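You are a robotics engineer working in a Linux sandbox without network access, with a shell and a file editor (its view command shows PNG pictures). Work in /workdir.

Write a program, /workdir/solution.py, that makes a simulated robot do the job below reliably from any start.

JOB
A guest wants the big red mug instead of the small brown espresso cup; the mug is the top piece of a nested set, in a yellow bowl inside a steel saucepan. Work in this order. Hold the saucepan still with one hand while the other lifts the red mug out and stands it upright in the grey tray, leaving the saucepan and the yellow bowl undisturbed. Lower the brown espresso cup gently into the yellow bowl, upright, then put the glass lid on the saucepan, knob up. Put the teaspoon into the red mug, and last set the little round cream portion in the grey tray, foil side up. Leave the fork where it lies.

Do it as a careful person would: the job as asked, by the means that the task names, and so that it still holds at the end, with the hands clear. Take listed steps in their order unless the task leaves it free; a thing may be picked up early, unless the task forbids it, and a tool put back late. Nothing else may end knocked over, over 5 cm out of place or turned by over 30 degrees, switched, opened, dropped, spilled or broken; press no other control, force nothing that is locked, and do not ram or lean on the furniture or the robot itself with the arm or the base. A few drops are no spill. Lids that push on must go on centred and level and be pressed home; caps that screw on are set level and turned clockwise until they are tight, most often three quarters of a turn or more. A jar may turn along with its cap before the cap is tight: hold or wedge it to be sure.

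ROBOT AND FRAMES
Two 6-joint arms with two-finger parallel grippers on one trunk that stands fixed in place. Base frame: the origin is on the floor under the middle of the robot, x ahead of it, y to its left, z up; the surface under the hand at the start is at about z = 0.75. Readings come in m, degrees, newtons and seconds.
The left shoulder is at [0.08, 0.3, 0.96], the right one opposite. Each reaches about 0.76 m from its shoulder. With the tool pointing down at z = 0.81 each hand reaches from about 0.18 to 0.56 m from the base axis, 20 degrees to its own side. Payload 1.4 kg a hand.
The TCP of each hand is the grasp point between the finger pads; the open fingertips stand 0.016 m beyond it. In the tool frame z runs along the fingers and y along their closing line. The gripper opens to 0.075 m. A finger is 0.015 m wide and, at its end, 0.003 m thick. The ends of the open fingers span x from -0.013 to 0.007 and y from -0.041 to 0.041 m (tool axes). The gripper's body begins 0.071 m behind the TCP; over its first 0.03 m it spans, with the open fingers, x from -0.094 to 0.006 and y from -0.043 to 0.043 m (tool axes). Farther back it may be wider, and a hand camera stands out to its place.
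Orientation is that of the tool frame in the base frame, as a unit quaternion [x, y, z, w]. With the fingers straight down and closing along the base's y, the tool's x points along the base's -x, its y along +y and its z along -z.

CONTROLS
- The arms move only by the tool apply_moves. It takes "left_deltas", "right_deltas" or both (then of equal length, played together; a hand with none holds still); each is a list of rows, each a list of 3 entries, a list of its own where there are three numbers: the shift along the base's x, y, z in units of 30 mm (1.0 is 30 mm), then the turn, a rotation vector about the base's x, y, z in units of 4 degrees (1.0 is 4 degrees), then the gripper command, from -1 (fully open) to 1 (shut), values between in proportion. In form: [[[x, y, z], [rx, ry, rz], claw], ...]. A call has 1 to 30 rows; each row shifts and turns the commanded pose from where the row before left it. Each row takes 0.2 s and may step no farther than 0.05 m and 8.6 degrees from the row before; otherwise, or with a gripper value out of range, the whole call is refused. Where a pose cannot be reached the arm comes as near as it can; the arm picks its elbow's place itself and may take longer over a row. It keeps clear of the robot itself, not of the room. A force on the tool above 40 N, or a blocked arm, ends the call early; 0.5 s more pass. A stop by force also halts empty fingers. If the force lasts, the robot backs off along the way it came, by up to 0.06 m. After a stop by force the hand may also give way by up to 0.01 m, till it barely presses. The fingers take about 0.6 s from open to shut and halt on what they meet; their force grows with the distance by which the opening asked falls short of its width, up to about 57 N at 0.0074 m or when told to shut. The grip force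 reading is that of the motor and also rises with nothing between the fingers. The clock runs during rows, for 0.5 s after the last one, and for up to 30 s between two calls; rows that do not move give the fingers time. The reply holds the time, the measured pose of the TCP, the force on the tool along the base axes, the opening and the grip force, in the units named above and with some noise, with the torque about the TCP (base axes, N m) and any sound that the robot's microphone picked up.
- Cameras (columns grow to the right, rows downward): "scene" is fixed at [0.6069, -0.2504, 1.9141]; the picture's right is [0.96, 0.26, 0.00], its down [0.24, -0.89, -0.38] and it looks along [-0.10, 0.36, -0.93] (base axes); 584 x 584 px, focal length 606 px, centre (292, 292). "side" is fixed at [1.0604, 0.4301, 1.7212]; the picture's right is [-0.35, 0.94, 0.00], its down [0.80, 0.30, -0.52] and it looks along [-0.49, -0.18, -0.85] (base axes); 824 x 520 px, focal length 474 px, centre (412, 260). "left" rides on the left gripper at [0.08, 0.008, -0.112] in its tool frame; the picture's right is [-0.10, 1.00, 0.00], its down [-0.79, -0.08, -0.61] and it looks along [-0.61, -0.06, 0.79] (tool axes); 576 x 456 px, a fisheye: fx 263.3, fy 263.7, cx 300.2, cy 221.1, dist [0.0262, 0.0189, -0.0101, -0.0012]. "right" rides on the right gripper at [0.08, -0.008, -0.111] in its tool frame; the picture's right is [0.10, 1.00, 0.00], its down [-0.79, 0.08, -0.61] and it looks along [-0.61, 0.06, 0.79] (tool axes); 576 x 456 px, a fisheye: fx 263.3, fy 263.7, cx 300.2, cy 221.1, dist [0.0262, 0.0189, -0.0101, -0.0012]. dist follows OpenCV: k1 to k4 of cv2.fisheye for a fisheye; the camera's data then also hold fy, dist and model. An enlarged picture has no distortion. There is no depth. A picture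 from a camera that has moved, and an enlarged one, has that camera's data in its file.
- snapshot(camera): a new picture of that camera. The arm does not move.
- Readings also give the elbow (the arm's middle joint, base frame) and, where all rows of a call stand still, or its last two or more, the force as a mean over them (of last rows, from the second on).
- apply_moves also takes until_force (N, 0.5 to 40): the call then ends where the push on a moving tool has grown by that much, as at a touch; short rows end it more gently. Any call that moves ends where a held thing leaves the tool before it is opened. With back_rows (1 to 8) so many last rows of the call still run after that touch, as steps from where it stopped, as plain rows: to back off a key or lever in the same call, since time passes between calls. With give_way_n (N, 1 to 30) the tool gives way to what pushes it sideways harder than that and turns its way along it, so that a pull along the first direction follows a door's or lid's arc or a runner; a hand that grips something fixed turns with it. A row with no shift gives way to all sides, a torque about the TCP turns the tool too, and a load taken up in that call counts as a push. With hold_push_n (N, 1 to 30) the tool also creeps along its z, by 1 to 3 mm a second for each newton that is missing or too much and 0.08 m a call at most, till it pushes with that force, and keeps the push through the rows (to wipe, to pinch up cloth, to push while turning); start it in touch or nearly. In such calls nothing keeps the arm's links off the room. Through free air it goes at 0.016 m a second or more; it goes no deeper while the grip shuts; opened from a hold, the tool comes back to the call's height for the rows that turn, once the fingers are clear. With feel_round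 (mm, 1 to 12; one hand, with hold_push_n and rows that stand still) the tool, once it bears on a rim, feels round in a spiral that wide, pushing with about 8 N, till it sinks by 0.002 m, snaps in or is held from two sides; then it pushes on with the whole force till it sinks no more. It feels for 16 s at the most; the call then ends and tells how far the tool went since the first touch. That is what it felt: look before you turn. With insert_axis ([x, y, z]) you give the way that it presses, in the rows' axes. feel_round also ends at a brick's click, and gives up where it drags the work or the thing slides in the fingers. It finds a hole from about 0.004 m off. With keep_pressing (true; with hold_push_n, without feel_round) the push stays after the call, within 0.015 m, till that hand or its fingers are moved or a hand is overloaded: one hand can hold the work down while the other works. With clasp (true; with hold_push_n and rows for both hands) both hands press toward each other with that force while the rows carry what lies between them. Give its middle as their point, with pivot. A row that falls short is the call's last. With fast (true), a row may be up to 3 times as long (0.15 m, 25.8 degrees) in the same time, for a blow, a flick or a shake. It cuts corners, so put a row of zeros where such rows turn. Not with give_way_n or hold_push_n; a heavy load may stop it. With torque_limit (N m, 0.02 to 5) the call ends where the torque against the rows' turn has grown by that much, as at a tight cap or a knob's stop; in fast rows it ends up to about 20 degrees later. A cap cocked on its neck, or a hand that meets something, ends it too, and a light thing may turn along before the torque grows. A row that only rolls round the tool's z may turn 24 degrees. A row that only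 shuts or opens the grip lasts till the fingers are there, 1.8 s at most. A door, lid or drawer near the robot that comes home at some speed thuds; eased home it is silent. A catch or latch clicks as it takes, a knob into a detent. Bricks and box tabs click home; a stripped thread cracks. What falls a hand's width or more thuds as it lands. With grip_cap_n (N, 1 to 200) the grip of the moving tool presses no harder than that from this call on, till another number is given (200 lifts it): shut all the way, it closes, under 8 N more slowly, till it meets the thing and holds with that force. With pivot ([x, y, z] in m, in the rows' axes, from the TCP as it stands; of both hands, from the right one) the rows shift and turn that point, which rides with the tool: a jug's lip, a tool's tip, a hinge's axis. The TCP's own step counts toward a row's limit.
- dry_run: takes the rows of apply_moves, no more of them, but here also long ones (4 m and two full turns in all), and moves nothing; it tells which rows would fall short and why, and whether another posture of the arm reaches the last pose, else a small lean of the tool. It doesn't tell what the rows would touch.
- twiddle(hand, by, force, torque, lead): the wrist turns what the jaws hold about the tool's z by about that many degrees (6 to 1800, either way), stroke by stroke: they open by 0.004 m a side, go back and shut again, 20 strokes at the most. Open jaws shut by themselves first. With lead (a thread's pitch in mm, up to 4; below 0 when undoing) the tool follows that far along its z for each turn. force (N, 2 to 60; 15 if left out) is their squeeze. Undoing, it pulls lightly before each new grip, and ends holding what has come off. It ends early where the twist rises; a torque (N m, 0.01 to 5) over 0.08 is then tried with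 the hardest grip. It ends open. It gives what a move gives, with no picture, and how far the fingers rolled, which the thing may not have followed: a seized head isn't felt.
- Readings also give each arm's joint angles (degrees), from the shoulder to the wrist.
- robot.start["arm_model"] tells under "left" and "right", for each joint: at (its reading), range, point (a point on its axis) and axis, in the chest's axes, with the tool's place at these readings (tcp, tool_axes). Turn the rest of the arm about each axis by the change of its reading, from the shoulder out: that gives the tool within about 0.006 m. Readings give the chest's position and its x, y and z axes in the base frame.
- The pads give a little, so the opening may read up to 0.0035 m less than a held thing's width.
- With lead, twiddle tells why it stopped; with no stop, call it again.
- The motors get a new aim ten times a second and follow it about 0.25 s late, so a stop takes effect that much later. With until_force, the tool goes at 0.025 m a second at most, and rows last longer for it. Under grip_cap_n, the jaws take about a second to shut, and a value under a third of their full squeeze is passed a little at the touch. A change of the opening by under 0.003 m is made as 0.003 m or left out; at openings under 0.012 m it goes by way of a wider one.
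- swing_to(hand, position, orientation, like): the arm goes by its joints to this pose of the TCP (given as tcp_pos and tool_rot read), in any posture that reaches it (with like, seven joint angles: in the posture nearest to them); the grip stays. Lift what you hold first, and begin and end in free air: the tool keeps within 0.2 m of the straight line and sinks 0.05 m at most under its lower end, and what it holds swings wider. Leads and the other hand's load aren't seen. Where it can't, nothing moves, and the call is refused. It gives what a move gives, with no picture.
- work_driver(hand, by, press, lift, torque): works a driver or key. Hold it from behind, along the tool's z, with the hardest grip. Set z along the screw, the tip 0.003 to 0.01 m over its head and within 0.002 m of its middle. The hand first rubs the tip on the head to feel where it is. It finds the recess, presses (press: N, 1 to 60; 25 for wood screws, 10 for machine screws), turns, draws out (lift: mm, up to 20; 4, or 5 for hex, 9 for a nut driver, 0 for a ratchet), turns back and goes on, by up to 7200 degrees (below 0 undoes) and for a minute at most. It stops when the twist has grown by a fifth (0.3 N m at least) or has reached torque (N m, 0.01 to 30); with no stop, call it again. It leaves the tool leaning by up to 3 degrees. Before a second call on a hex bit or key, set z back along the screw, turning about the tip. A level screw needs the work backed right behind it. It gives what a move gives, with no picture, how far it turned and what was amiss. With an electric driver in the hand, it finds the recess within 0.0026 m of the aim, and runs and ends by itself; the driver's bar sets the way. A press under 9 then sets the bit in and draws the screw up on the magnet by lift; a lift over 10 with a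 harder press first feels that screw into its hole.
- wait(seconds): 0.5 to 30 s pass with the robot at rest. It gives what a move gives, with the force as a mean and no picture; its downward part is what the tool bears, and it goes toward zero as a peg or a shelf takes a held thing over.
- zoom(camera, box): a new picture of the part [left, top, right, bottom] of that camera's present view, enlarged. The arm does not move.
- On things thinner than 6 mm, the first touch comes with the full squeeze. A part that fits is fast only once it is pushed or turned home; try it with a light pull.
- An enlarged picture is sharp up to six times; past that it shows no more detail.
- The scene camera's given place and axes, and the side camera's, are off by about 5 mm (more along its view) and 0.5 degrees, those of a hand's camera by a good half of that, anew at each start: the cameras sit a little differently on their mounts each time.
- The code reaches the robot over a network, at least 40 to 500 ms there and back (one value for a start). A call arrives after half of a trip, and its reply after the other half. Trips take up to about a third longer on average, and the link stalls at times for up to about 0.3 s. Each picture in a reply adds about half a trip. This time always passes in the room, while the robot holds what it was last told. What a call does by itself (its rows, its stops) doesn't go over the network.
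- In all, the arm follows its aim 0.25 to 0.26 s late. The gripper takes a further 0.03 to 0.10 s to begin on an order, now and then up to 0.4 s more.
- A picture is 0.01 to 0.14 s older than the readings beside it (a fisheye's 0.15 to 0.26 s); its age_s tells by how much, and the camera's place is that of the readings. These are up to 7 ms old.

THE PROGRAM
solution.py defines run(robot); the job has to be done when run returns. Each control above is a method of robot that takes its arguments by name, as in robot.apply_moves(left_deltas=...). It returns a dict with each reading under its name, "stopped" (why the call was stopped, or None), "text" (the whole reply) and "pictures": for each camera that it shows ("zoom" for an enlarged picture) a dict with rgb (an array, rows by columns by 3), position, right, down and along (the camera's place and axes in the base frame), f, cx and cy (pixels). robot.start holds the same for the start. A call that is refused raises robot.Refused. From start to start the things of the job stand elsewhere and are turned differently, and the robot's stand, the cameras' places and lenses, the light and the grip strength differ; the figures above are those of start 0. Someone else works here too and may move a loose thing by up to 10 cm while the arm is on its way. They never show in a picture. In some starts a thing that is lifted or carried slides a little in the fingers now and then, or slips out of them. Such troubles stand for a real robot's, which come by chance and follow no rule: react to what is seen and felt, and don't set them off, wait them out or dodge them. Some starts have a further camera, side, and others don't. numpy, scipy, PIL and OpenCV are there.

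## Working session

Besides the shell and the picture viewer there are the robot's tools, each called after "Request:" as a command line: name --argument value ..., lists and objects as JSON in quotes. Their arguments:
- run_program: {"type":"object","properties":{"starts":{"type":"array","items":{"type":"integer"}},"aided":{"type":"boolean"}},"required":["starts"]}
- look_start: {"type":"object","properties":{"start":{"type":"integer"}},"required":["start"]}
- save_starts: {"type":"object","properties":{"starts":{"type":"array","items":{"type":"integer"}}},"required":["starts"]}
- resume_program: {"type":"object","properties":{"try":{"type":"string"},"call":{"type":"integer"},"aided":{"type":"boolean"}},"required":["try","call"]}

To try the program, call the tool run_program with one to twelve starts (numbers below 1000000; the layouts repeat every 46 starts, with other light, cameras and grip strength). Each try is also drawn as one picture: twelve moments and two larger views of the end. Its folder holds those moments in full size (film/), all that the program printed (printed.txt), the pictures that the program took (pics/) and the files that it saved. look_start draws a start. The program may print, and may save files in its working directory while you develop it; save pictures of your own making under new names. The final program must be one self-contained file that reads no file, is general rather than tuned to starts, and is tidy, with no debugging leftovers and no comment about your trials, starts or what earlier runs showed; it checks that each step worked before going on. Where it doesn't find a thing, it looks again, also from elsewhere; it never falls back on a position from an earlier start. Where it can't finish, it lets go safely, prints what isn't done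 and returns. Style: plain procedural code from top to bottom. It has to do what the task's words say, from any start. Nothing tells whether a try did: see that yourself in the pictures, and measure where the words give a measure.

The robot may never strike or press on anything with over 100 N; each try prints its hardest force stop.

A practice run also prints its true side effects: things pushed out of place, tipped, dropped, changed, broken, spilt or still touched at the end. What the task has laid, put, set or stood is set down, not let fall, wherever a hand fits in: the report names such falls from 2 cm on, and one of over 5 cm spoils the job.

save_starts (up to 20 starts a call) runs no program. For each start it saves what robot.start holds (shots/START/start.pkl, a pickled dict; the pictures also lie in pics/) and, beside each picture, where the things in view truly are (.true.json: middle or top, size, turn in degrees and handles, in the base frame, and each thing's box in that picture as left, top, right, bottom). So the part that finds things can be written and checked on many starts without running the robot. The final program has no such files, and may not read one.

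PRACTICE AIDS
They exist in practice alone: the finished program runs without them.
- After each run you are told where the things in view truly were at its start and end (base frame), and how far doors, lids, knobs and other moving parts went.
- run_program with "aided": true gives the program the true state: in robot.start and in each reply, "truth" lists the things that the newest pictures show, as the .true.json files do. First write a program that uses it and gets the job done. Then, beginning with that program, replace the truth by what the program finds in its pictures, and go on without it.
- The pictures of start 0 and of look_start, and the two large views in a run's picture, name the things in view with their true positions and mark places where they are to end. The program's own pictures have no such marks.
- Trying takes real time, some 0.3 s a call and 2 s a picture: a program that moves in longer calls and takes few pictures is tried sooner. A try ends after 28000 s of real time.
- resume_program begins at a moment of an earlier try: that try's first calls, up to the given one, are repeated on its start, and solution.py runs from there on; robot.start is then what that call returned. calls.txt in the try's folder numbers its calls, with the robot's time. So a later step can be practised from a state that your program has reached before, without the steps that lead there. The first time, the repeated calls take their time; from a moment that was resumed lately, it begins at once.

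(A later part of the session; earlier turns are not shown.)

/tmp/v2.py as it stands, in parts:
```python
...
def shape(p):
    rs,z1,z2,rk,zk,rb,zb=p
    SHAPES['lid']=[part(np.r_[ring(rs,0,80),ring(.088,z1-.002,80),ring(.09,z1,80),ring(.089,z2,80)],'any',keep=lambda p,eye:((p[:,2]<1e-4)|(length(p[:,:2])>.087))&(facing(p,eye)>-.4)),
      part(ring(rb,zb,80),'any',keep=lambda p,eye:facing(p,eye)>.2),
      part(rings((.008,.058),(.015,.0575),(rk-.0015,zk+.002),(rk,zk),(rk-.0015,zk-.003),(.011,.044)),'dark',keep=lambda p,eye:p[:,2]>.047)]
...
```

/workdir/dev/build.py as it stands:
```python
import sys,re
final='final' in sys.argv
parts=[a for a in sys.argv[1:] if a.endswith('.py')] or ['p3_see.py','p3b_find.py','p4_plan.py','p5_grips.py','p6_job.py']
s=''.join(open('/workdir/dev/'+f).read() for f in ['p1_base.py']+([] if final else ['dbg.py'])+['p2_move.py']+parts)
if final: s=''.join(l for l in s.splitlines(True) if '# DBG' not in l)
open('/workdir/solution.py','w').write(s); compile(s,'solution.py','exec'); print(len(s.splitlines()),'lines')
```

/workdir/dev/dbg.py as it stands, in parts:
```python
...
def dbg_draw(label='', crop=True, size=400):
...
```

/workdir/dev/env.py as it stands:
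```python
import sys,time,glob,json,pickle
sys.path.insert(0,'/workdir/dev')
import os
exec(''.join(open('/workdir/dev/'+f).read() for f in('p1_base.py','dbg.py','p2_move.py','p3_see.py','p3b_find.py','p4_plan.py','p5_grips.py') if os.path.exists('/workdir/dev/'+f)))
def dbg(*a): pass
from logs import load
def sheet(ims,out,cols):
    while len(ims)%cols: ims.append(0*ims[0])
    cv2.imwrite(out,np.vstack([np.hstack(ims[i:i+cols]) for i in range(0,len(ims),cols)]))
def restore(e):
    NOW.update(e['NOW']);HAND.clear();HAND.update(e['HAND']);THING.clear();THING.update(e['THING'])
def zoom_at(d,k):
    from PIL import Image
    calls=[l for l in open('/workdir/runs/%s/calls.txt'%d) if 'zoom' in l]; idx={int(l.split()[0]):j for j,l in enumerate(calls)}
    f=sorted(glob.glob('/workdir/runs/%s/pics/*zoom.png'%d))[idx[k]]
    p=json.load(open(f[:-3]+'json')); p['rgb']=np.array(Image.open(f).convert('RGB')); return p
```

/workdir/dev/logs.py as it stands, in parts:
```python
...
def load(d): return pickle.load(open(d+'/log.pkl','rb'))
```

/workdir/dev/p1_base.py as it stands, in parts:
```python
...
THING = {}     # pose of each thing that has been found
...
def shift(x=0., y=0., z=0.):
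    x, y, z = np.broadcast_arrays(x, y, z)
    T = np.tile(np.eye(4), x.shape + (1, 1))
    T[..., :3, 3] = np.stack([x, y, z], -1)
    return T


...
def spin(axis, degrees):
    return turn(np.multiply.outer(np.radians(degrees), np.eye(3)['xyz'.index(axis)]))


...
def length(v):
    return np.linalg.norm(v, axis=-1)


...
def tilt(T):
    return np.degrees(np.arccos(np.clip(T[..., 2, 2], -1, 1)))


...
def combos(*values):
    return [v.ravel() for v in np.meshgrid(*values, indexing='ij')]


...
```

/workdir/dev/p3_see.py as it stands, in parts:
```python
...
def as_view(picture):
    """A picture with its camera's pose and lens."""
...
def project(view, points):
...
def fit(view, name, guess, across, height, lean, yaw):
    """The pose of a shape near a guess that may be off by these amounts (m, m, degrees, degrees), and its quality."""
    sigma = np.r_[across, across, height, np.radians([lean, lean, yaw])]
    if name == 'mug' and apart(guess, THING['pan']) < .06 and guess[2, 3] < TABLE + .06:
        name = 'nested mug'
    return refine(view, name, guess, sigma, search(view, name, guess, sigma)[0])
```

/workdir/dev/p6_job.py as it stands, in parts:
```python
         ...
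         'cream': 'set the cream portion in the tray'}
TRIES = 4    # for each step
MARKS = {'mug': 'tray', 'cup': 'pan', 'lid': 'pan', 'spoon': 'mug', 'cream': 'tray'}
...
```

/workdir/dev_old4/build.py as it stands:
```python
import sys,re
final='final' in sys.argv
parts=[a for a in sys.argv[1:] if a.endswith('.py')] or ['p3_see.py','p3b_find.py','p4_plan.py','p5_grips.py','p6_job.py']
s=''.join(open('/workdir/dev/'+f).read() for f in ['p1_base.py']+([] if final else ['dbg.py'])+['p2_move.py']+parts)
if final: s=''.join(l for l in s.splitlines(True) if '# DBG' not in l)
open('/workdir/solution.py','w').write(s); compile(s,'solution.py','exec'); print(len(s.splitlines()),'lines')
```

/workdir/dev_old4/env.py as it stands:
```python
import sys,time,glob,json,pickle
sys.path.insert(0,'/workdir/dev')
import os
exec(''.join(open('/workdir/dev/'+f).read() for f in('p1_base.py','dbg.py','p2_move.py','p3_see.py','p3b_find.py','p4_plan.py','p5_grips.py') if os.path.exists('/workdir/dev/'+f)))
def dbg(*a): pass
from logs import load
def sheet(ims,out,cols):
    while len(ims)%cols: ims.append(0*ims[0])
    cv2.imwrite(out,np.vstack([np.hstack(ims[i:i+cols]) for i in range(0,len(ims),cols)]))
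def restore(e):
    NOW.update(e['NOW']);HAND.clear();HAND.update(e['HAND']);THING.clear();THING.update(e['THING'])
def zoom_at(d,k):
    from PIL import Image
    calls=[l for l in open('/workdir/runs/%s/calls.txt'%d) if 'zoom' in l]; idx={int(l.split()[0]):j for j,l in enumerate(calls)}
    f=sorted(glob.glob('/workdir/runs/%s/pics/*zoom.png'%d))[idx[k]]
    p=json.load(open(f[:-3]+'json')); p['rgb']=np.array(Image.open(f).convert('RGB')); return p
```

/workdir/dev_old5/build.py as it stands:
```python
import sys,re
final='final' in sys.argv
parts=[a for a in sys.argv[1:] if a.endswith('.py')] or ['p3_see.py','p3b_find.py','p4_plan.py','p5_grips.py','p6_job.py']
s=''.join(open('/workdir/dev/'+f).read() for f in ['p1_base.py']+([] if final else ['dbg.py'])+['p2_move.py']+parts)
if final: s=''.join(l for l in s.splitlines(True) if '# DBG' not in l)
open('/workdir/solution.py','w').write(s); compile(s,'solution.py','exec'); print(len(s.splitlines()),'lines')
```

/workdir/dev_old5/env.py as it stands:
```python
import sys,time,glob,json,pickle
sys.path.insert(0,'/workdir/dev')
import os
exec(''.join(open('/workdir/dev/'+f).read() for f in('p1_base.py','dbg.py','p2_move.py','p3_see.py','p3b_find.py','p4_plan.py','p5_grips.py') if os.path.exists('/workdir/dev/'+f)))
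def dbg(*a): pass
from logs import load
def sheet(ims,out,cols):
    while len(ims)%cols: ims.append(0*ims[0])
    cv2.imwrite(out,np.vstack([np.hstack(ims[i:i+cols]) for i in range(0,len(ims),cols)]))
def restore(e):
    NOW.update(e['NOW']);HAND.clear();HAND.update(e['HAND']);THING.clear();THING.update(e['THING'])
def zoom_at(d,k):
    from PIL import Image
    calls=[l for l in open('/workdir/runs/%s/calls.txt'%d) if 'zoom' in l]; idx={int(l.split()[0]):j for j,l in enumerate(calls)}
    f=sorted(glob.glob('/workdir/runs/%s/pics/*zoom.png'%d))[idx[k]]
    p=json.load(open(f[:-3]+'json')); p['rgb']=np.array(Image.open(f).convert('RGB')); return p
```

View /workdir/runs/028_start88/film.png

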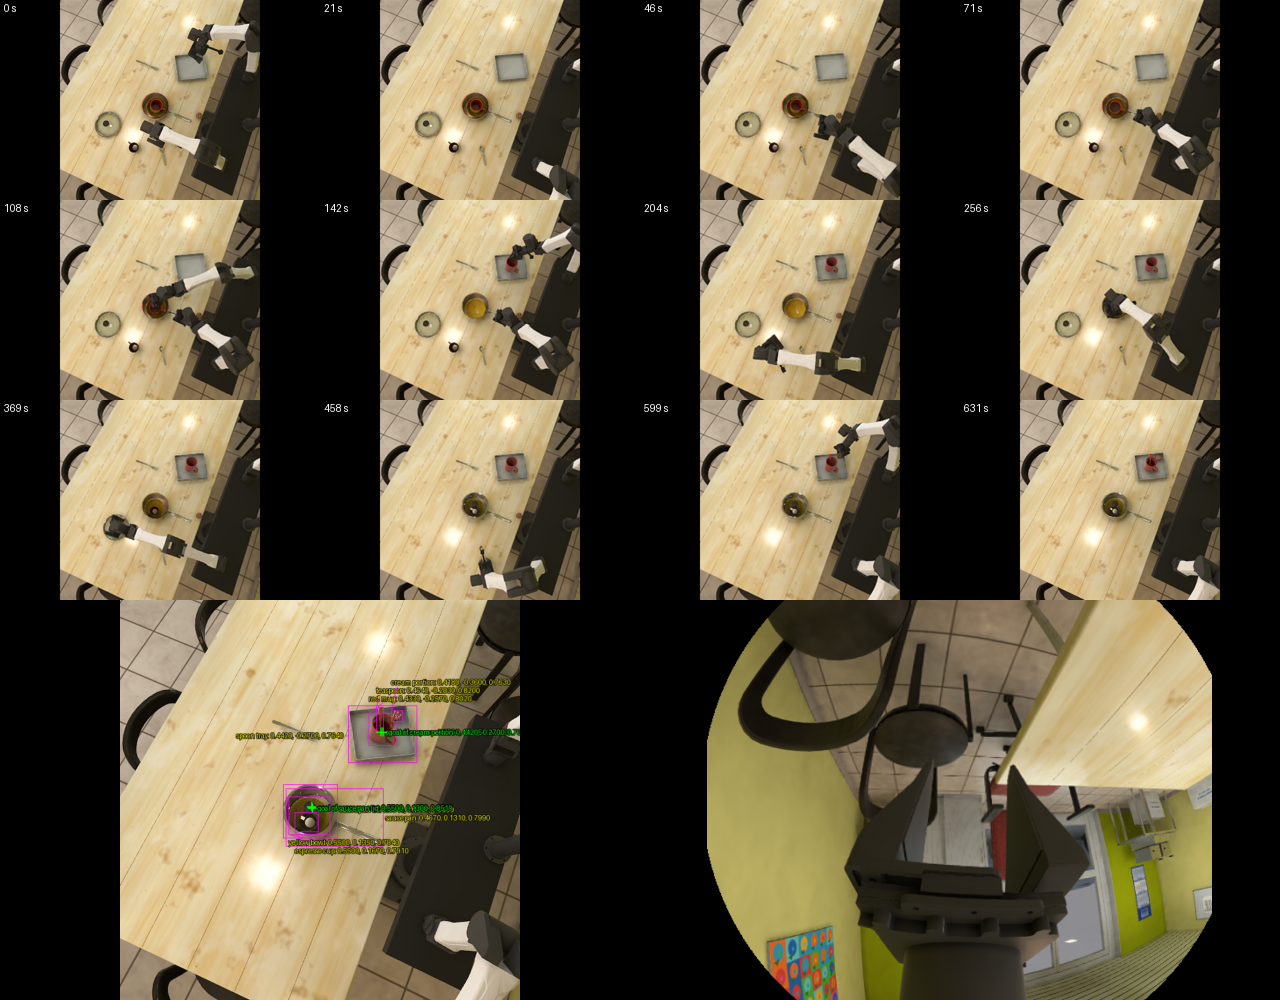

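```bash
cd /workdir; sed -i 's/^TRIES = 4 /TRIES = 8 /' dev/p6_job.py; python3 dev/build.py final; grep -n -i "dbg\|truth\|open(" solution.py; python3 - <<'E'
import ast,re
s=open('/workdir/solution.py').read(); t=ast.parse(s)
names=[n.name for n in t.body if isinstance(n,(ast.FunctionDef,ast.ClassDef))]+[x.id for n in t.body if isinstance(n,ast.Assign) for g in n.targets for x in ast.walk(g) if isinstance(x,ast.Name)]
print([n for n in names if len(re.findall(r'\b'+n+r'\b',s))<2]); print(max(len(l) for l in s.split('\n')))
E
```

```text
1418 lines
['heading']
125
```

Request:
run_program --starts '[1001,1005,1009,1013,1017,1021,1025,1029,1033,1037,1041,1045]'

```text
start 1001: the program ran to its end; ended at 597 s after 302 calls; force stops 0; side effects: none; picture: runs/029_start1001/film.png
truly, at the start (base frame, m): saucepan middle [0.417, 0.18, 0.799], turned 180.0 degrees; red mug middle [0.476, 0.18, 0.823], turned -180.0 degrees; spoon tray middle [0.448, -0.064, 0.764], turned 3.0 degrees; yellow bowl middle [0.494, 0.18, 0.785], turned -180.0 degrees; espresso cup middle [0.433, 0.384, 0.78], turned -154.0 degrees; saucepan lid middle [0.717, 0.377, 0.779], turned 12.0 degrees; teaspoon middle [0.316, 0.458, 0.755], turned 110.0 degrees; cream portion middle [0.266, -0.02, 0.759], turned -40.0 degrees; fork middle [0.7, -0.1, 0.756], turned -180.0 degrees
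truly, at the end (base frame, m): saucepan middle [0.417, 0.181, 0.799], turned 179.0 degrees; red mug middle [0.458, -0.07, 0.802], turned 148.0 degrees; spoon tray middle [0.448, -0.064, 0.764], turned 3.0 degrees; yellow bowl middle [0.497, 0.185, 0.785], turned -174.0 degrees; espresso cup middle [0.479, 0.199, 0.796], turned 155.0 degrees; saucepan lid middle [0.501, 0.18, 0.865], turned -19.0 degrees; teaspoon middle [0.489, -0.098, 0.82], turned 148.0 degrees; cream portion middle [0.389, 0.001, 0.763], turned 6.0 degrees
Trouble: the spoon is not between the fingers

start 1005: the program ran to its end; ended at 608 s after 335 calls; force stops 0; side effects: none; picture: runs/029_start1005/film.png
truly, at the start (base frame, m): saucepan middle [0.467, 0.13, 0.799], turned 180.0 degrees; red mug middle [0.526, 0.13, 0.823], turned -180.0 degrees; spoon tray middle [0.374, -0.226, 0.764], turned -55.0 degrees; yellow bowl middle [0.544, 0.13, 0.785], turned -180.0 degrees; espresso cup middle [0.492, 0.348, 0.78], turned -156.0 degrees; saucepan lid middle [0.714, 0.355, 0.779], turned 163.0 degrees; teaspoon middle [0.303, 0.337, 0.755], turned 40.0 degrees; cream portion middle [0.265, -0.003, 0.759], turned -54.0 degrees; fork middle [0.75, -0.15, 0.756], turned -180.0 degrees
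truly, at the end (base frame, m): saucepan middle [0.466, 0.131, 0.799], turned 179.0 degrees; red mug middle [0.377, -0.202, 0.802], turned -177.0 degrees; spoon tray middle [0.374, -0.226, 0.764], turned -55.0 degrees; yellow bowl middle [0.546, 0.135, 0.785], turned -173.0 degrees; espresso cup middle [0.526, 0.147, 0.796], turned 166.0 degrees; saucepan lid middle [0.55, 0.131, 0.866], turned 133.0 degrees; teaspoon middle [0.404, -0.217, 0.818], turned 118.0 degrees; cream portion middle [0.351, -0.313, 0.763], turned -124.0 degrees

start 1009: the program ran to its end; ended at 747 s after 347 calls; force stops 0; side effects: none; picture: runs/029_start1009/film.png
truly, at the start (base frame, m): saucepan middle [0.467, 0.13, 0.799], turned 180.0 degrees; red mug middle [0.526, 0.13, 0.823], turned -180.0 degrees; spoon tray middle [0.47, -0.226, 0.764], turned -5.0 degrees; yellow bowl middle [0.544, 0.13, 0.785], turned -180.0 degrees; espresso cup middle [0.36, 0.441, 0.78], turned -125.0 degrees; saucepan lid middle [0.799, 0.33, 0.779], turned 36.0 degrees; teaspoon middle [0.423, 0.331, 0.755], turned 5.0 degrees; cream portion middle [0.315, -0.091, 0.759], turned 168.0 degrees; fork middle [0.75, -0.15, 0.756], turned -180.0 degrees
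truly, at the end (base frame, m): saucepan middle [0.466, 0.13, 0.799], turned 180.0 degrees; red mug middle [0.482, -0.192, 0.802], turned 151.0 degrees; spoon tray middle [0.47, -0.226, 0.764], turned -5.0 degrees; yellow bowl middle [0.545, 0.13, 0.785], turned -172.0 degrees; espresso cup middle [0.528, 0.139, 0.795], turned 142.0 degrees; saucepan lid middle [0.55, 0.129, 0.866], turned 17.0 degrees; teaspoon middle [0.509, -0.21, 0.816], turned 143.0 degrees; cream portion middle [0.434, -0.291, 0.763], turned 63.0 degrees

start 1013: the program ran to its end; ended at 483 s after 275 calls; force stops 0; side effects: none; picture: runs/029_start1013/film.png
truly, at the start (base frame, m): saucepan middle [0.517, 0.18, 0.799], turned 180.0 degrees; red mug middle [0.576, 0.18, 0.823], turned -180.0 degrees; spoon tray middle [0.465, -0.161, 0.764], turned 52.0 degrees; yellow bowl middle [0.594, 0.18, 0.785], turned -180.0 degrees; espresso cup middle [0.501, 0.39, 0.78], turned 77.0 degrees; saucepan lid middle [0.77, 0.391, 0.779], turned 178.0 degrees; teaspoon middle [0.304, 0.36, 0.755], turned -103.0 degrees; cream portion middle [0.465, 0.051, 0.759], turned 158.0 degrees; fork middle [0.8, -0.1, 0.756], turned -180.0 degrees
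truly, at the end (base frame, m): saucepan middle [0.517, 0.18, 0.799], turned 180.0 degrees; red mug middle [0.47, -0.142, 0.802], turned 164.0 degrees; spoon tray middle [0.465, -0.161, 0.764], turned 52.0 degrees; yellow bowl middle [0.596, 0.179, 0.784], turned 173.0 degrees; espresso cup middle [0.571, 0.181, 0.792], turned 157.0 degrees; saucepan lid middle [0.601, 0.18, 0.866], turned 138.0 degrees; teaspoon middle [0.502, -0.157, 0.817], turned 140.0 degrees; cream portion middle [0.378, -0.167, 0.763], turned 136.0 degrees

start 1017: the program ran to its end; ended at 705 s after 368 calls; force stops 0; side effects: none; picture: runs/029_start1017/film.png
truly, at the start (base frame, m): saucepan middle [0.467, 0.18, 0.799], turned 180.0 degrees; red mug middle [0.526, 0.18, 0.823], turned -180.0 degrees; spoon tray middle [0.492, -0.242, 0.764], turned 140.0 degrees; yellow bowl middle [0.544, 0.18, 0.785], turned -180.0 degrees; espresso cup middle [0.54, 0.425, 0.78], turned 116.0 degrees; saucepan lid middle [0.73, 0.45, 0.779], turned -180.0 degrees; teaspoon middle [0.323, 0.479, 0.755], turned -158.0 degrees; cream portion middle [0.301, 0.039, 0.759], turned 95.0 degrees; fork middle [0.75, -0.1, 0.756], turned -180.0 degrees
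truly, at the end (base frame, m): saucepan middle [0.47, 0.185, 0.799], turned -177.0 degrees; red mug middle [0.506, -0.248, 0.802], turned 125.0 degrees; spoon tray middle [0.493, -0.243, 0.764], turned 140.0 degrees; yellow bowl middle [0.558, 0.193, 0.784], turned 174.0 degrees; espresso cup middle [0.562, 0.227, 0.792], turned 70.0 degrees; saucepan lid middle [0.554, 0.19, 0.866], turned 143.0 degrees; teaspoon middle [0.535, -0.28, 0.821], turned 128.0 degrees; cream portion middle [0.406, -0.263, 0.763], turned 113.0 degrees
Trouble: stopped in row 7 (right hand): the held thing left the tool; the commanded pose is now the measured one
Trouble: the left hand does not see the spoon where it was
Trouble: stopped in row 9 (left hand): the held thing left the tool; the commanded pose is now the measured one

start 1021: the program ran to its end; ended at 678 s after 307 calls; force stops 0; side effects: none; picture: runs/029_start1021/film.png
truly, at the start (base frame, m): saucepan middle [0.467, 0.13, 0.799], turned 180.0 degrees; red mug middle [0.526, 0.13, 0.823], turned -180.0 degrees; spoon tray middle [0.433, -0.294, 0.764], turned -88.0 degrees; yellow bowl middle [0.544, 0.13, 0.785], turned -180.0 degrees; espresso cup middle [0.466, 0.373, 0.78], turned -5.0 degrees; saucepan lid middle [0.729, 0.356, 0.779], turned 87.0 degrees; teaspoon middle [0.287, 0.376, 0.755], turned -82.0 degrees; cream portion middle [0.318, -0.078, 0.759], turned -165.0 degrees; fork middle [0.75, -0.15, 0.756], turned -180.0 degrees
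truly, at the end (base frame, m): saucepan middle [0.466, 0.128, 0.799], turned -179.0 degrees; red mug middle [0.426, -0.262, 0.802], turned 141.0 degrees; spoon tray middle [0.433, -0.294, 0.764], turned -88.0 degrees; yellow bowl middle [0.549, 0.132, 0.784], turned 179.0 degrees; espresso cup middle [0.548, 0.162, 0.793], turned 56.0 degrees; saucepan lid middle [0.55, 0.128, 0.865], turned 57.0 degrees; teaspoon middle [0.456, -0.29, 0.819], turned 115.0 degrees; cream portion middle [0.37, -0.356, 0.763], turned 116.0 degrees
Trouble: stopped in row 6 (left hand): the held thing left the tool; the commanded pose is now the measured one

start 1025: the program ran to its end; ended at 563 s after 323 calls; force stops 0; side effects: none; picture: runs/029_start1025/film.png
truly, at the start (base frame, m): saucepan middle [0.467, 0.13, 0.799], turned 180.0 degrees; red mug middle [0.526, 0.13, 0.823], turned -180.0 degrees; spoon tray middle [0.467, -0.116, 0.764], turned -16.0 degrees; yellow bowl middle [0.544, 0.13, 0.785], turned -180.0 degrees; espresso cup middle [0.405, 0.406, 0.78], turned 98.0 degrees; saucepan lid middle [0.678, 0.355, 0.779], turned 95.0 degrees; teaspoon middle [0.308, 0.333, 0.755], turned -65.0 degrees; cream portion middle [0.27, -0.053, 0.759], turned -144.0 degrees; fork middle [0.75, -0.15, 0.756], turned -180.0 degrees
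truly, at the end (base frame, m): saucepan middle [0.467, 0.129, 0.799], turned -180.0 degrees; red mug middle [0.483, -0.079, 0.802], turned 138.0 degrees; spoon tray middle [0.467, -0.116, 0.764], turned -16.0 degrees; yellow bowl middle [0.546, 0.133, 0.785], turned 179.0 degrees; espresso cup middle [0.534, 0.143, 0.795], turned 146.0 degrees; saucepan lid middle [0.55, 0.129, 0.865], turned 65.0 degrees; teaspoon middle [0.516, -0.102, 0.82], turned 155.0 degrees; cream portion middle [0.423, -0.175, 0.763], turned 90.0 degrees
Trouble: the left hand does not see the cup where it was

start 1029: the program ran to its end; ended at 563 s after 324 calls; force stops 0; side effects: none; picture: runs/029_start1029/film.png
truly, at the start (base frame, m): saucepan middle [0.467, 0.18, 0.799], turned 180.0 degrees; red mug middle [0.526, 0.18, 0.823], turned -180.0 degrees; spoon tray middle [0.457, -0.162, 0.764], turned -88.0 degrees; yellow bowl middle [0.544, 0.18, 0.785], turned -180.0 degrees; espresso cup middle [0.525, 0.474, 0.78], turned -162.0 degrees; saucepan lid middle [0.715, 0.424, 0.779], turned 106.0 degrees; teaspoon middle [0.259, 0.386, 0.754], turned -9.0 degrees; cream portion middle [0.464, 0.015, 0.759], turned 61.0 degrees; fork middle [0.75, -0.1, 0.756], turned -180.0 degrees
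truly, at the end (base frame, m): saucepan middle [0.467, 0.18, 0.799], turned 180.0 degrees; red mug middle [0.454, -0.128, 0.802], turned 139.0 degrees; spoon tray middle [0.457, -0.162, 0.764], turned -88.0 degrees; yellow bowl middle [0.546, 0.182, 0.784], turned -179.0 degrees; espresso cup middle [0.514, 0.189, 0.792], turned 171.0 degrees; saucepan lid middle [0.551, 0.179, 0.866], turned 75.0 degrees; teaspoon middle [0.482, -0.148, 0.817], turned 142.0 degrees; cream portion middle [0.393, -0.221, 0.763], turned -11.0 degrees

start 1033: the program ran to its end; ended at 557 s after 304 calls; force stops 0; side effects: none; picture: runs/029_start1033/film.png
truly, at the start (base frame, m): saucepan middle [0.467, 0.13, 0.799], turned 180.0 degrees; red mug middle [0.526, 0.13, 0.823], turned -180.0 degrees; spoon tray middle [0.483, -0.297, 0.764], turned 80.0 degrees; yellow bowl middle [0.544, 0.13, 0.785], turned -180.0 degrees; espresso cup middle [0.543, 0.423, 0.78], turned -175.0 degrees; saucepan lid middle [0.761, 0.375, 0.779], turned 153.0 degrees; teaspoon middle [0.334, 0.381, 0.755], turned -104.0 degrees; cream portion middle [0.291, -0.102, 0.759], turned -146.0 degrees; fork middle [0.75, -0.15, 0.756], turned -180.0 degrees
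truly, at the end (base frame, m): saucepan middle [0.469, 0.128, 0.799], turned -180.0 degrees; red mug middle [0.478, -0.268, 0.802], turned 148.0 degrees; spoon tray middle [0.483, -0.297, 0.764], turned 81.0 degrees; yellow bowl middle [0.546, 0.13, 0.785], turned -178.0 degrees; espresso cup middle [0.526, 0.134, 0.795], turned 171.0 degrees; saucepan lid middle [0.551, 0.129, 0.866], turned 123.0 degrees; teaspoon middle [0.509, -0.295, 0.82], turned 109.0 degrees; cream portion middle [0.409, -0.343, 0.763], turned 100.0 degrees
Trouble: the left hand does not get where it is sent

start 1037: the program ran to its end; ended at 416 s after 178 calls; force stops 0; side effects: red mug was let fall 4 cm into its place; picture: runs/029_start1037/film.png
truly, at the start (base frame, m): saucepan middle [0.467, 0.13, 0.799], turned 180.0 degrees; red mug middle [0.526, 0.13, 0.823], turned -180.0 degrees; spoon tray middle [0.458, -0.26, 0.764], turned 110.0 degrees; yellow bowl middle [0.544, 0.13, 0.785], turned -180.0 degrees; espresso cup middle [0.475, 0.43, 0.78], turned -53.0 degrees; saucepan lid middle [0.818, 0.35, 0.779], turned -11.0 degrees; teaspoon middle [0.315, 0.349, 0.755], turned 168.0 degrees; cream portion middle [0.413, -0.006, 0.759], turned 170.0 degrees; fork middle [0.75, -0.15, 0.756], turned -180.0 degrees
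truly, at the end (base frame, m): saucepan middle [0.467, 0.131, 0.799], turned 180.0 degrees; red mug middle [0.564, 0.138, 0.818], turned 175.0 degrees; spoon tray middle [0.458, -0.26, 0.764], turned 110.0 degrees; yellow bowl middle [0.554, 0.133, 0.784], turned 177.0 degrees; espresso cup middle [0.475, 0.43, 0.78], turned -53.0 degrees; saucepan lid middle [0.818, 0.35, 0.779], turned -11.0 degrees; teaspoon middle [0.315, 0.349, 0.755], turned 168.0 degrees; cream portion middle [0.413, -0.006, 0.759], turned 170.0 degrees
Trouble: stopped in row 8 (right hand): the held thing left the tool; the commanded pose is now the measured one
Trouble: the right hand does not see the mug where it was
Trouble: the right hand does not see the mug where it was
Trouble: the right hand does not see the mug where it was
Trouble: the right hand does not see the mug where it was
Trouble: the right hand does not see the mug where it was
Trouble: the right hand does not see the mug where it was
Trouble: the right hand does not see the mug where it was
Not done: stand the red mug in the tray
Not done: lower the espresso cup into the yellow bowl
Not done: put the lid on the saucepan
Not done: put the teaspoon into the mug
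Not done: set the cream portion in the tray

start 1041: the program ran to its end; ended at 504 s after 272 calls; force stops 0; side effects: none; picture: runs/029_start1041/film.png
truly, at the start (base frame, m): saucepan middle [0.467, 0.13, 0.799], turned 180.0 degrees; red mug middle [0.526, 0.13, 0.823], turned -180.0 degrees; spoon tray middle [0.429, -0.274, 0.764], turned 73.0 degrees; yellow bowl middle [0.544, 0.13, 0.785], turned -180.0 degrees; espresso cup middle [0.523, 0.364, 0.78], turned -71.0 degrees; saucepan lid middle [0.781, 0.354, 0.779], turned 128.0 degrees; teaspoon middle [0.322, 0.395, 0.755], turned -58.0 degrees; cream portion middle [0.265, -0.099, 0.759], turned 149.0 degrees; fork middle [0.75, -0.15, 0.756], turned -180.0 degrees
truly, at the end (base frame, m): saucepan middle [0.467, 0.13, 0.799], turned 180.0 degrees; red mug middle [0.427, -0.238, 0.802], turned 129.0 degrees; spoon tray middle [0.429, -0.274, 0.764], turned 73.0 degrees; yellow bowl middle [0.545, 0.128, 0.785], turned -176.0 degrees; espresso cup middle [0.527, 0.128, 0.796], turned 170.0 degrees; saucepan lid middle [0.551, 0.13, 0.865], turned 93.0 degrees; teaspoon middle [0.452, -0.266, 0.818], turned 132.0 degrees; cream portion middle [0.349, -0.309, 0.763], turned 14.0 degrees

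start 1045: the program ran to its end; ended at 571 s after 346 calls; force stops 0; side effects: none; picture: runs/029_start1045/film.png
truly, at the start (base frame, m): saucepan middle [0.417, 0.18, 0.799], turned 180.0 degrees; red mug middle [0.476, 0.18, 0.823], turned -180.0 degrees; spoon tray middle [0.406, -0.131, 0.764], turned -120.0 degrees; yellow bowl middle [0.494, 0.18, 0.785], turned -180.0 degrees; espresso cup middle [0.438, 0.435, 0.78], turned 143.0 degrees; saucepan lid middle [0.782, 0.412, 0.779], turned 100.0 degrees; teaspoon middle [0.228, 0.396, 0.755], turned 40.0 degrees; cream portion middle [0.211, -0.053, 0.759], turned 6.0 degrees; fork middle [0.7, -0.1, 0.756], turned -180.0 degrees
truly, at the end (base frame, m): saucepan middle [0.421, 0.176, 0.799], turned -180.0 degrees; red mug middle [0.401, -0.112, 0.802], turned 179.0 degrees; spoon tray middle [0.406, -0.131, 0.764], turned -120.0 degrees; yellow bowl middle [0.5, 0.18, 0.785], turned -176.0 degrees; espresso cup middle [0.483, 0.191, 0.795], turned 144.0 degrees; saucepan lid middle [0.503, 0.177, 0.865], turned 69.0 degrees; teaspoon middle [0.431, -0.122, 0.817], turned 140.0 degrees; cream portion middle [0.405, -0.199, 0.763], turned -69.0 degrees
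Trouble: the left hand does not see the cup where it was
```

```bash
cd /workdir; cp solution.py banked_029.py; cat runs/029_start1037/calls.txt | sed -n 44,85p | cut -c1-150; ls runs/029_start1037/pics | grep png | tr '\n' ' ' | cut -c1-1500
```

```text
44 84.6 s snapshot
45 87.3 s apply_moves
46 87.4 s snapshot
47 89.8 s apply_moves
48 90.9 s apply_moves
49 92.0 s apply_moves
50 93.9 s apply_moves
51 96.1 s apply_moves
52 99.2 s apply_moves
53 100.3 s wait
54 101.5 s wait
55 102.5 s apply_moves
56 105.4 s apply_moves
57 112.1 s apply_moves
58 118.2 s apply_moves
59 120.1 s apply_moves
60 120.2 s zoom
61 121.3 s zoom
62 122.1 s zoom
63 123.2 s zoom
64 124.4 s zoom
65 125.3 s zoom
66 129.8 s apply_moves
67 136.4 s apply_moves
68 141.7 s apply_moves
69 143.0 s apply_moves
70 143.1 s snapshot
71 145.2 s wait
72 146.3 s wait
73 153.1 s apply_moves
74 158.9 s apply_moves
75 159.1 s zoom
76 160.3 s zoom
77 161.1 s zoom
78 162.1 s zoom
79 163.3 s zoom
80 164.2 s zoom
81 168.0 s apply_moves
82 174.7 s apply_moves
83 180.0 s apply_moves
84 181.5 s apply_moves
85 181.6 s snapshot
000_left.png 000_right.png 000_scene.png 000_side.png 007_scene.png 008_zoom.png 009_zoom.png 010_scene.png 011_zoom.png 012_scene.png 013_zoom.png 014_scene.png 015_zoom.png 016_scene.png 017_zoom.png 018_scene.png 019_zoom.png 020_zoom.png 021_zoom.png 027_left.png 032_left.png 034_left.png 038_left.png 042_zoom.png 049_right.png 054_right.png 056_right.png 075_zoom.png 076_zoom.png 077_zoom.png 078_zoom.png 079_zoom.png 080_zoom.png 087_right.png 094_zoom.png 095_zoom.png 096_zoom.png 097_zoom.png 099_zoom.png 100_zoom.png 106_right.png 114_zoom.png 115_zoom.png 116_zoom.png 117_zoom.png 118_zoom.png 119_zoom.png 125_right.png 132_zoom.png 134_zoom.png 135_zoom.png 136_zoom.png 137_zoom.png 138_zoom.png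 144_right.png 150_zoom.png 151_zoom.png 152_zoom.png 153_zoom.png 154_zoom.png 155_zoom.png 161_right.png 169_zoom.png 170_zoom.png 171_zoom.png 172_zoom.png 173_zoom.png 174_zoom.png 180_right.png 185_zoom.png 186_zoom.png 188_zoom.png 189_zoom.png 190_zoom.png 191_zoom.png 197_right.png 202_zoom.png 203_zoom.png 204_zoom.png 205_zoom.png 207_zoom.png 208_zoom.png 
```

View /workdir/runs/029_start1037/film.png

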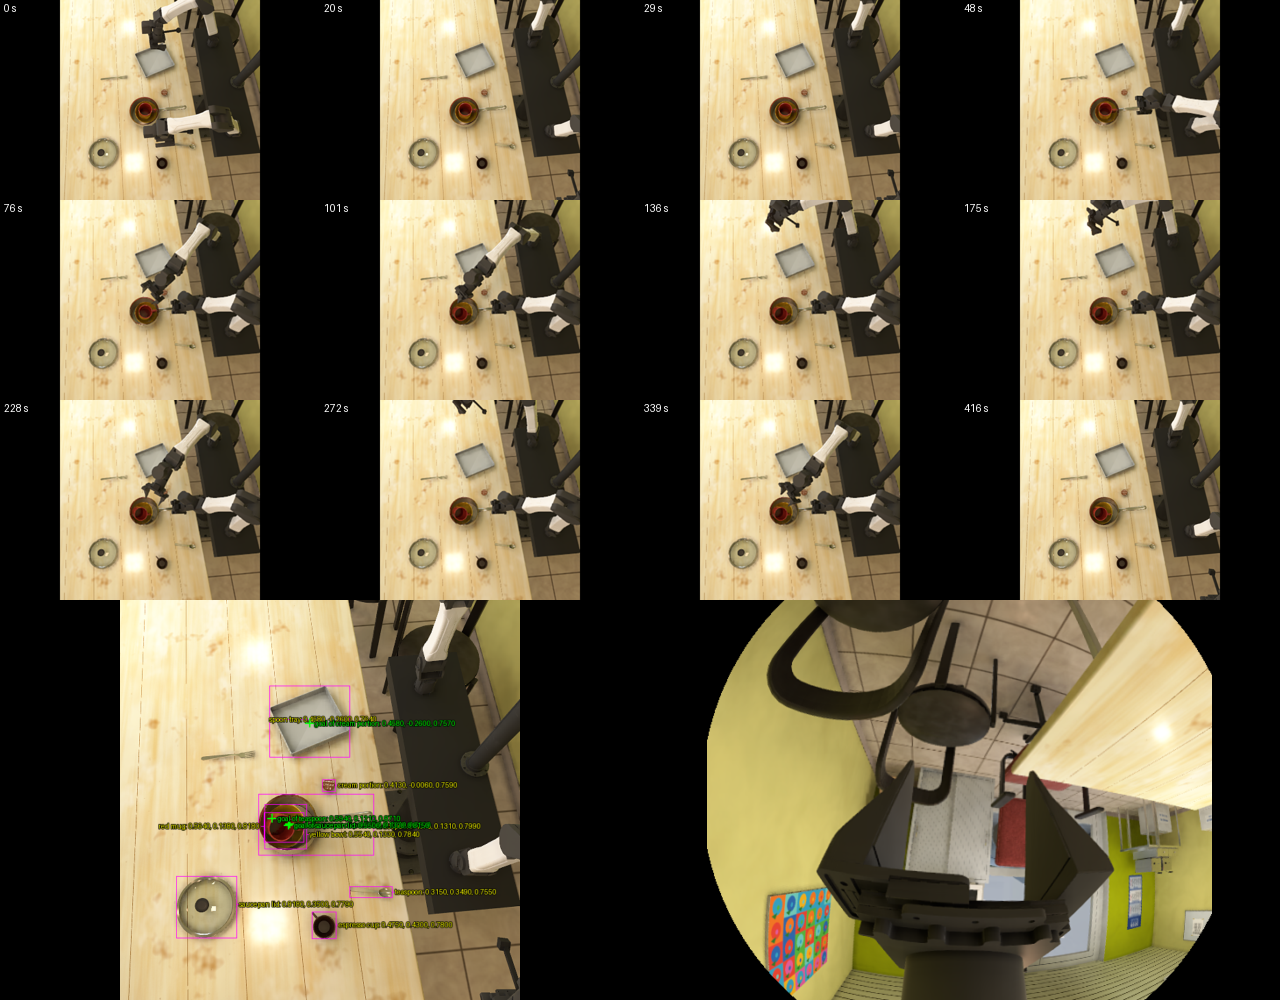

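```bash
cd /workdir; python3 - <<'E'
from PIL import Image
d='runs/029_start1037/pics/'
fs=['042_zoom','049_right','056_right','076_zoom','087_right','106_right']
W=Image.new('RGB',(1500,800))
for i,f in enumerate(fs):
    im=Image.open(d+f+'.png').convert('RGB'); im.thumbnail((500,400)); W.paste(im,(i%3*500,i//3*400))
W.save('/tmp/a.jpg',quality=88)
E
cat dev/build.py dev/logs.py
```

```text
import sys,re
final='final' in sys.argv
parts=[a for a in sys.argv[1:] if a.endswith('.py')] or ['p3_see.py','p3b_find.py','p4_plan.py','p5_grips.py','p6_job.py']
s=''.join(open('/workdir/dev/'+f).read() for f in ['p1_base.py']+([] if final else ['dbg.py'])+['p2_move.py']+parts)
if final: s=''.join(l for l in s.splitlines(True) if '# DBG' not in l)
open('/workdir/solution.py','w').write(s); compile(s,'solution.py','exec'); print(len(s.splitlines()),'lines')
import pickle,glob,numpy as np
def load(d): return pickle.load(open(d+'/log.pkl','rb'))
```

View /tmp/a.jpg

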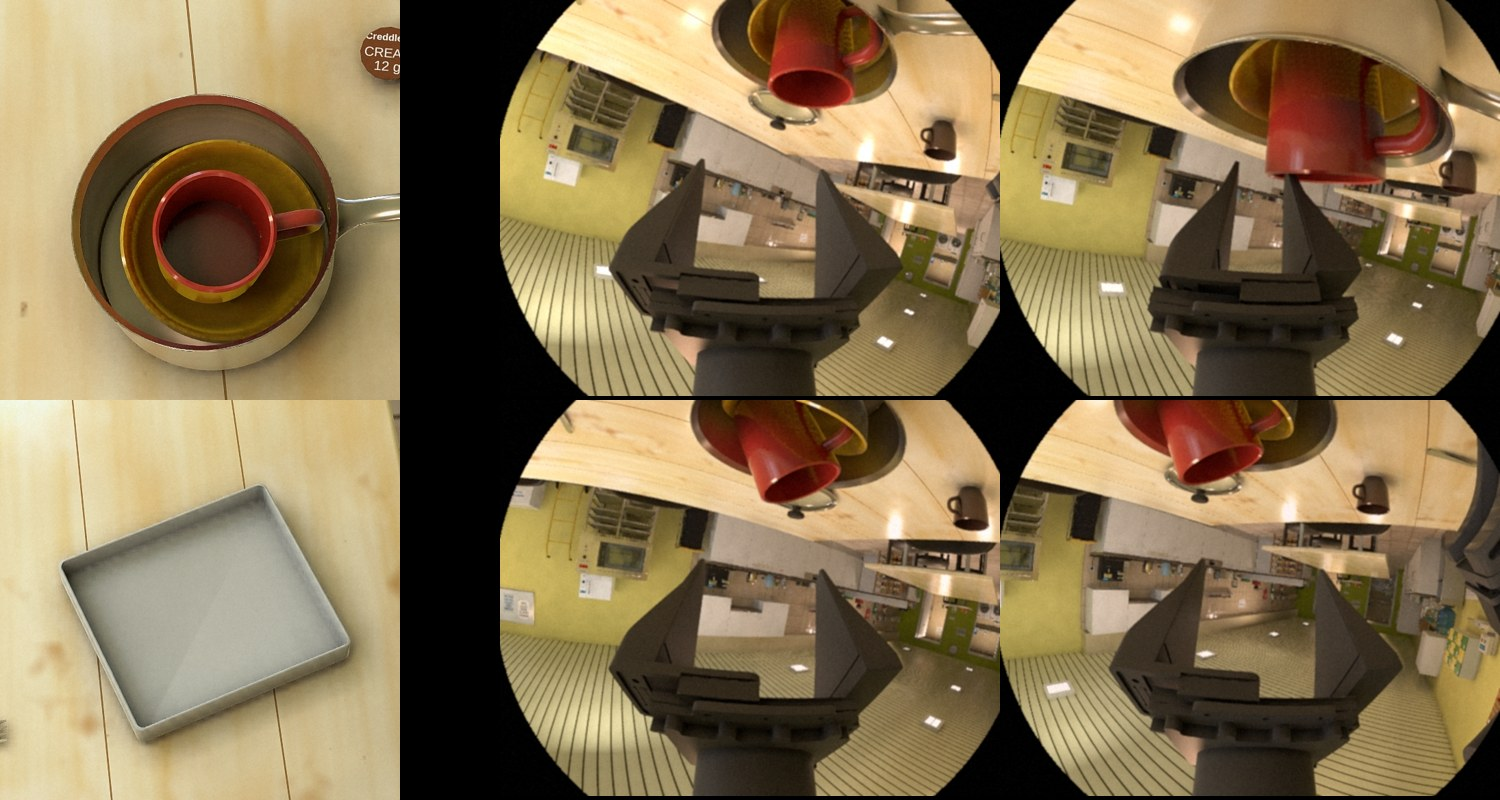

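```bash
cd /workdir; cat > /tmp/fallen.py <<'E'
exec(open('/workdir/dev/env.py').read()); exec(open('/workdir/dev/p6_job.py').read())
from PIL import Image
def pic(f):
    p=json.load(open(f[:-3]+'json')); p['rgb']=np.array(Image.open(f).convert('RGB')); return p
def zooms_after_slip(d):
    fs=sorted(glob.glob('/workdir/runs/%s/pics/*.png'%d))
    # first run of >=3 zooms after the first right-hand picture
    k=[i for i,f in enumerate(fs) if f.endswith('right.png') and not f.endswith('000_right.png')][0]
    z=[f for f in fs[k:] if f.endswith('zoom.png')]
    return z
CASES={'022_start36':(.55,.13),'024_start33':(.5,.18),'026_start12':(.55,.13),'027_start34':(.55,.13),'028_start41':(.6,.13),'028_start69':(.55,.13),'029_start1017':(.55,.18),'029_start1037':(.55,.13)}
E
cat > /tmp/t18.py <<'E'
exec(open('/tmp/fallen.py').read())
ims=[]
for d,xy in CASES.items():
    z=zooms_after_slip(d); 
    for f in z[:6]:
        p=pic(f); v=as_view(p); c=project(v,np.array([*xy,.84])); 
        w=v['rgb'].shape[1]/v['focal'][0]*length(np.array([*xy,.84])-v['T'][:3,3])
        if abs(w-.26)<.03 and length(c-v['centre']*0-np.array(v['rgb'].shape[1::-1])/2)<v['rgb'].shape[1]*.3:
            print(d,f[-12:],v['rgb'].shape); ims.append(cv2.resize(p['rgb'][...,::-1],(380,380))); break
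sheet(ims,'/tmp/a.jpg',4)
E
python3 /tmp/t18.py; grep -h "truth  | mug" runs/02{2_start36,4_start33,6_start12,7_start34,8_start41,8_start69}/dbg.txt | cut -c1-150
```

```text
022_start36 080_zoom.png (584, 584, 3)
024_start33 092_zoom.png (584, 584, 3)
026_start12 078_zoom.png (584, 584, 3)
027_start34 082_zoom.png (584, 584, 3)
028_start41 076_zoom.png (584, 584, 3)
028_start69 076_zoom.png (584, 584, 3)
029_start1017 074_zoom.png (584, 584, 3)
[70 128s] truth  | mug [0.577 0.145 0.768] y177 t14 | bowl [0.555 0.132 0.753] y173 t22
[122 135s] truth  | mug [0.526 0.171 0.765] y168 t57 | bowl [0.503 0.183 0.753] y176 t22
[77 120s] truth  | mug [0.53  0.184 0.772] y169 t24 | bowl [0.503 0.176 0.753] y-165 t22
[69 142s] truth  | mug [0.581 0.142 0.772] y-178 t18 | bowl [0.555 0.127 0.753] y-162 t22
[120 257s] truth  | mug [ 0.474 -0.184  0.754] y145 t0 | bowl [0.551 0.131 0.753] y-165 t22
[64 137s] truth  | mug [0.629 0.133 0.773] y-179 t7 | bowl [0.606 0.131 0.754] y-174 t10
[110 249s] truth  | mug [ 0.514 -0.217  0.754] y166 t0 | bowl [0.6   0.135 0.754] y176 t14
[65 117s] truth  | mug [0.573 0.141 0.767] y158 t13 | bowl [0.556 0.13  0.753] y171 t22
[115 220s] truth  | mug [ 0.456 -0.254  0.754] y106 t0 | bowl [0.556 0.132 0.753] y171 t22
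```

View /tmp/a.jpg

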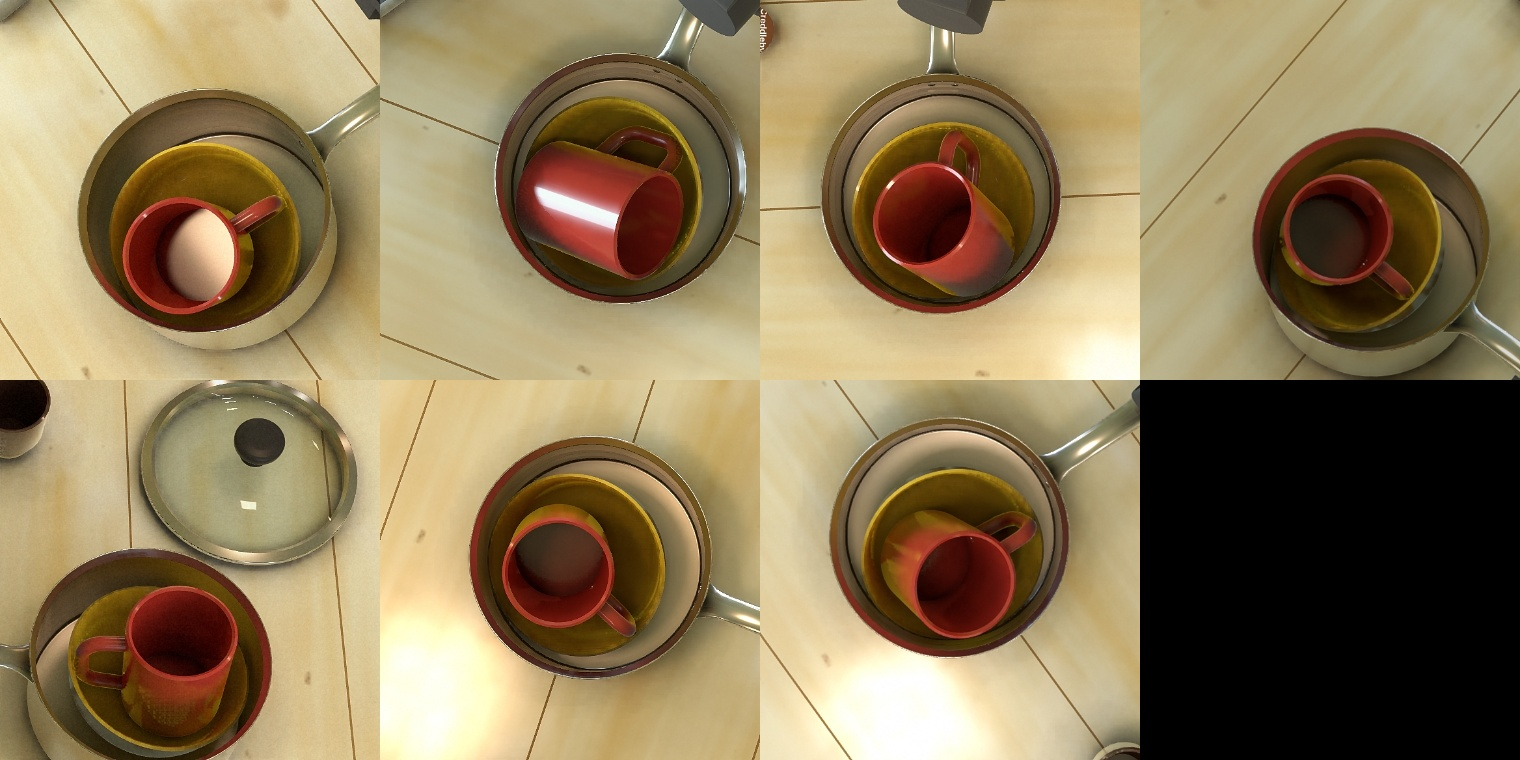

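```bash
cd /workdir; cat > /tmp/t19.py <<'E'
exec(open('/tmp/fallen.py').read())
def leaning(T, pivot, leans):
    towards, lean = combos(np.arange(0, 360, 45), leans)
    tips = spin('z', towards) @ spin('y', lean) @ spin('z', -towards)
    return T @ shift(z=pivot) @ np.r_[np.eye(4)[None], tips] @ shift(z=-pivot)
ims=[]
TT={'022_start36':14,'024_start33':57,'026_start12':24,'027_start34':18,'028_start41':7,'028_start69':13}
for d,xy in CASES.items():
    z=zooms_after_slip(d); THING['pan']=shift(*xy,.75)
    for f in z[:6]:
        p=pic(f); v=as_view(p); c=project(v,np.array([*xy,.84])); 
        w=v['rgb'].shape[1]/v['focal'][0]*length(np.array([*xy,.84])-v['T'][:3,3])
        if abs(w-.26)<.03 and length(c-np.array(v['rgb'].shape[1::-1])/2)<v['rgb'].shape[1]*.4: break
    else: print('none',d); continue
    start=THING['pan']@shift(z=.028); t=time.time()
    f0,q0=fit(v,'mug',start,.008,.004,11,0); ims.append(dbg_draw('%s old q %.2f t %.0f'%(d[-6:],q0,tilt(f0)),size=300))
    R=[fit(v,'mug',g,.012,.006,8,0)+(g,) for g in leaning(start@shift(z=-.004),.047,[22,45,68])]
    R.sort(key=lambda r:-r[1]); print(d,TT.get(d),'old %.2f t%.0f dir %.0f'%(q0,tilt(f0),np.degrees(np.arctan2(f0[1,2],f0[0,2]))),'%.1fs'%(time.time()-t),['%.2f t%.0f dir%.0f'%(q,tilt(T),np.degrees(np.arctan2(T[1,2],T[0,2]))) for T,q,g in R[:6]])
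    T,q=fit(v,'mug',R[0][2],.012,.006,8,0); ims.append(dbg_draw('new q %.2f t %.0f'%(q,tilt(T)),size=300))
sheet(ims,'/tmp/a.jpg',4)
E
python3 /tmp/t19.py
```

```text
022_start36 14 old 0.98 t17 dir 62 23.0s ['1.00 t13 dir64', '1.00 t14 dir58', '1.00 t12 dir58', '0.99 t17 dir64', '0.98 t19 dir78', '0.97 t23 dir113']
024_start33 57 old 0.32 t16 dir -63 24.7s ['0.76 t56 dir91', '0.72 t56 dir91', '0.53 t68 dir-42', '0.51 t66 dir-92', '0.51 t69 dir2', '0.47 t76 dir46']
026_start12 24 old 0.41 t16 dir 139 25.3s ['0.86 t23 dir-130', '0.77 t15 dir-139', '0.61 t24 dir59', '0.57 t25 dir65', '0.53 t19 dir-144', '0.49 t69 dir-45']
027_start34 18 old 0.96 t14 dir 131 24.3s ['1.00 t24 dir114', '0.99 t20 dir118', '0.98 t20 dir127', '0.98 t17 dir116', '0.97 t22 dir154', '0.97 t18 dir150']
028_start41 7 old 0.96 t7 dir 120 24.0s ['0.96 t7 dir121', '0.96 t7 dir121', '0.95 t7 dir122', '0.95 t7 dir121', '0.95 t7 dir122', '0.95 t7 dir120']
028_start69 13 old 0.97 t8 dir 121 25.8s ['1.00 t13 dir128', '1.00 t11 dir119', '1.00 t11 dir134', '1.00 t11 dir129', '1.00 t5 dir-90', '1.00 t13 dir143']
029_start1017 None old 0.94 t20 dir 118 25.5s ['0.96 t21 dir120', '0.96 t20 dir120', '0.95 t20 dir121', '0.94 t20 dir119', '0.94 t20 dir118', '0.91 t20 dir116']
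none 029_start1037
```

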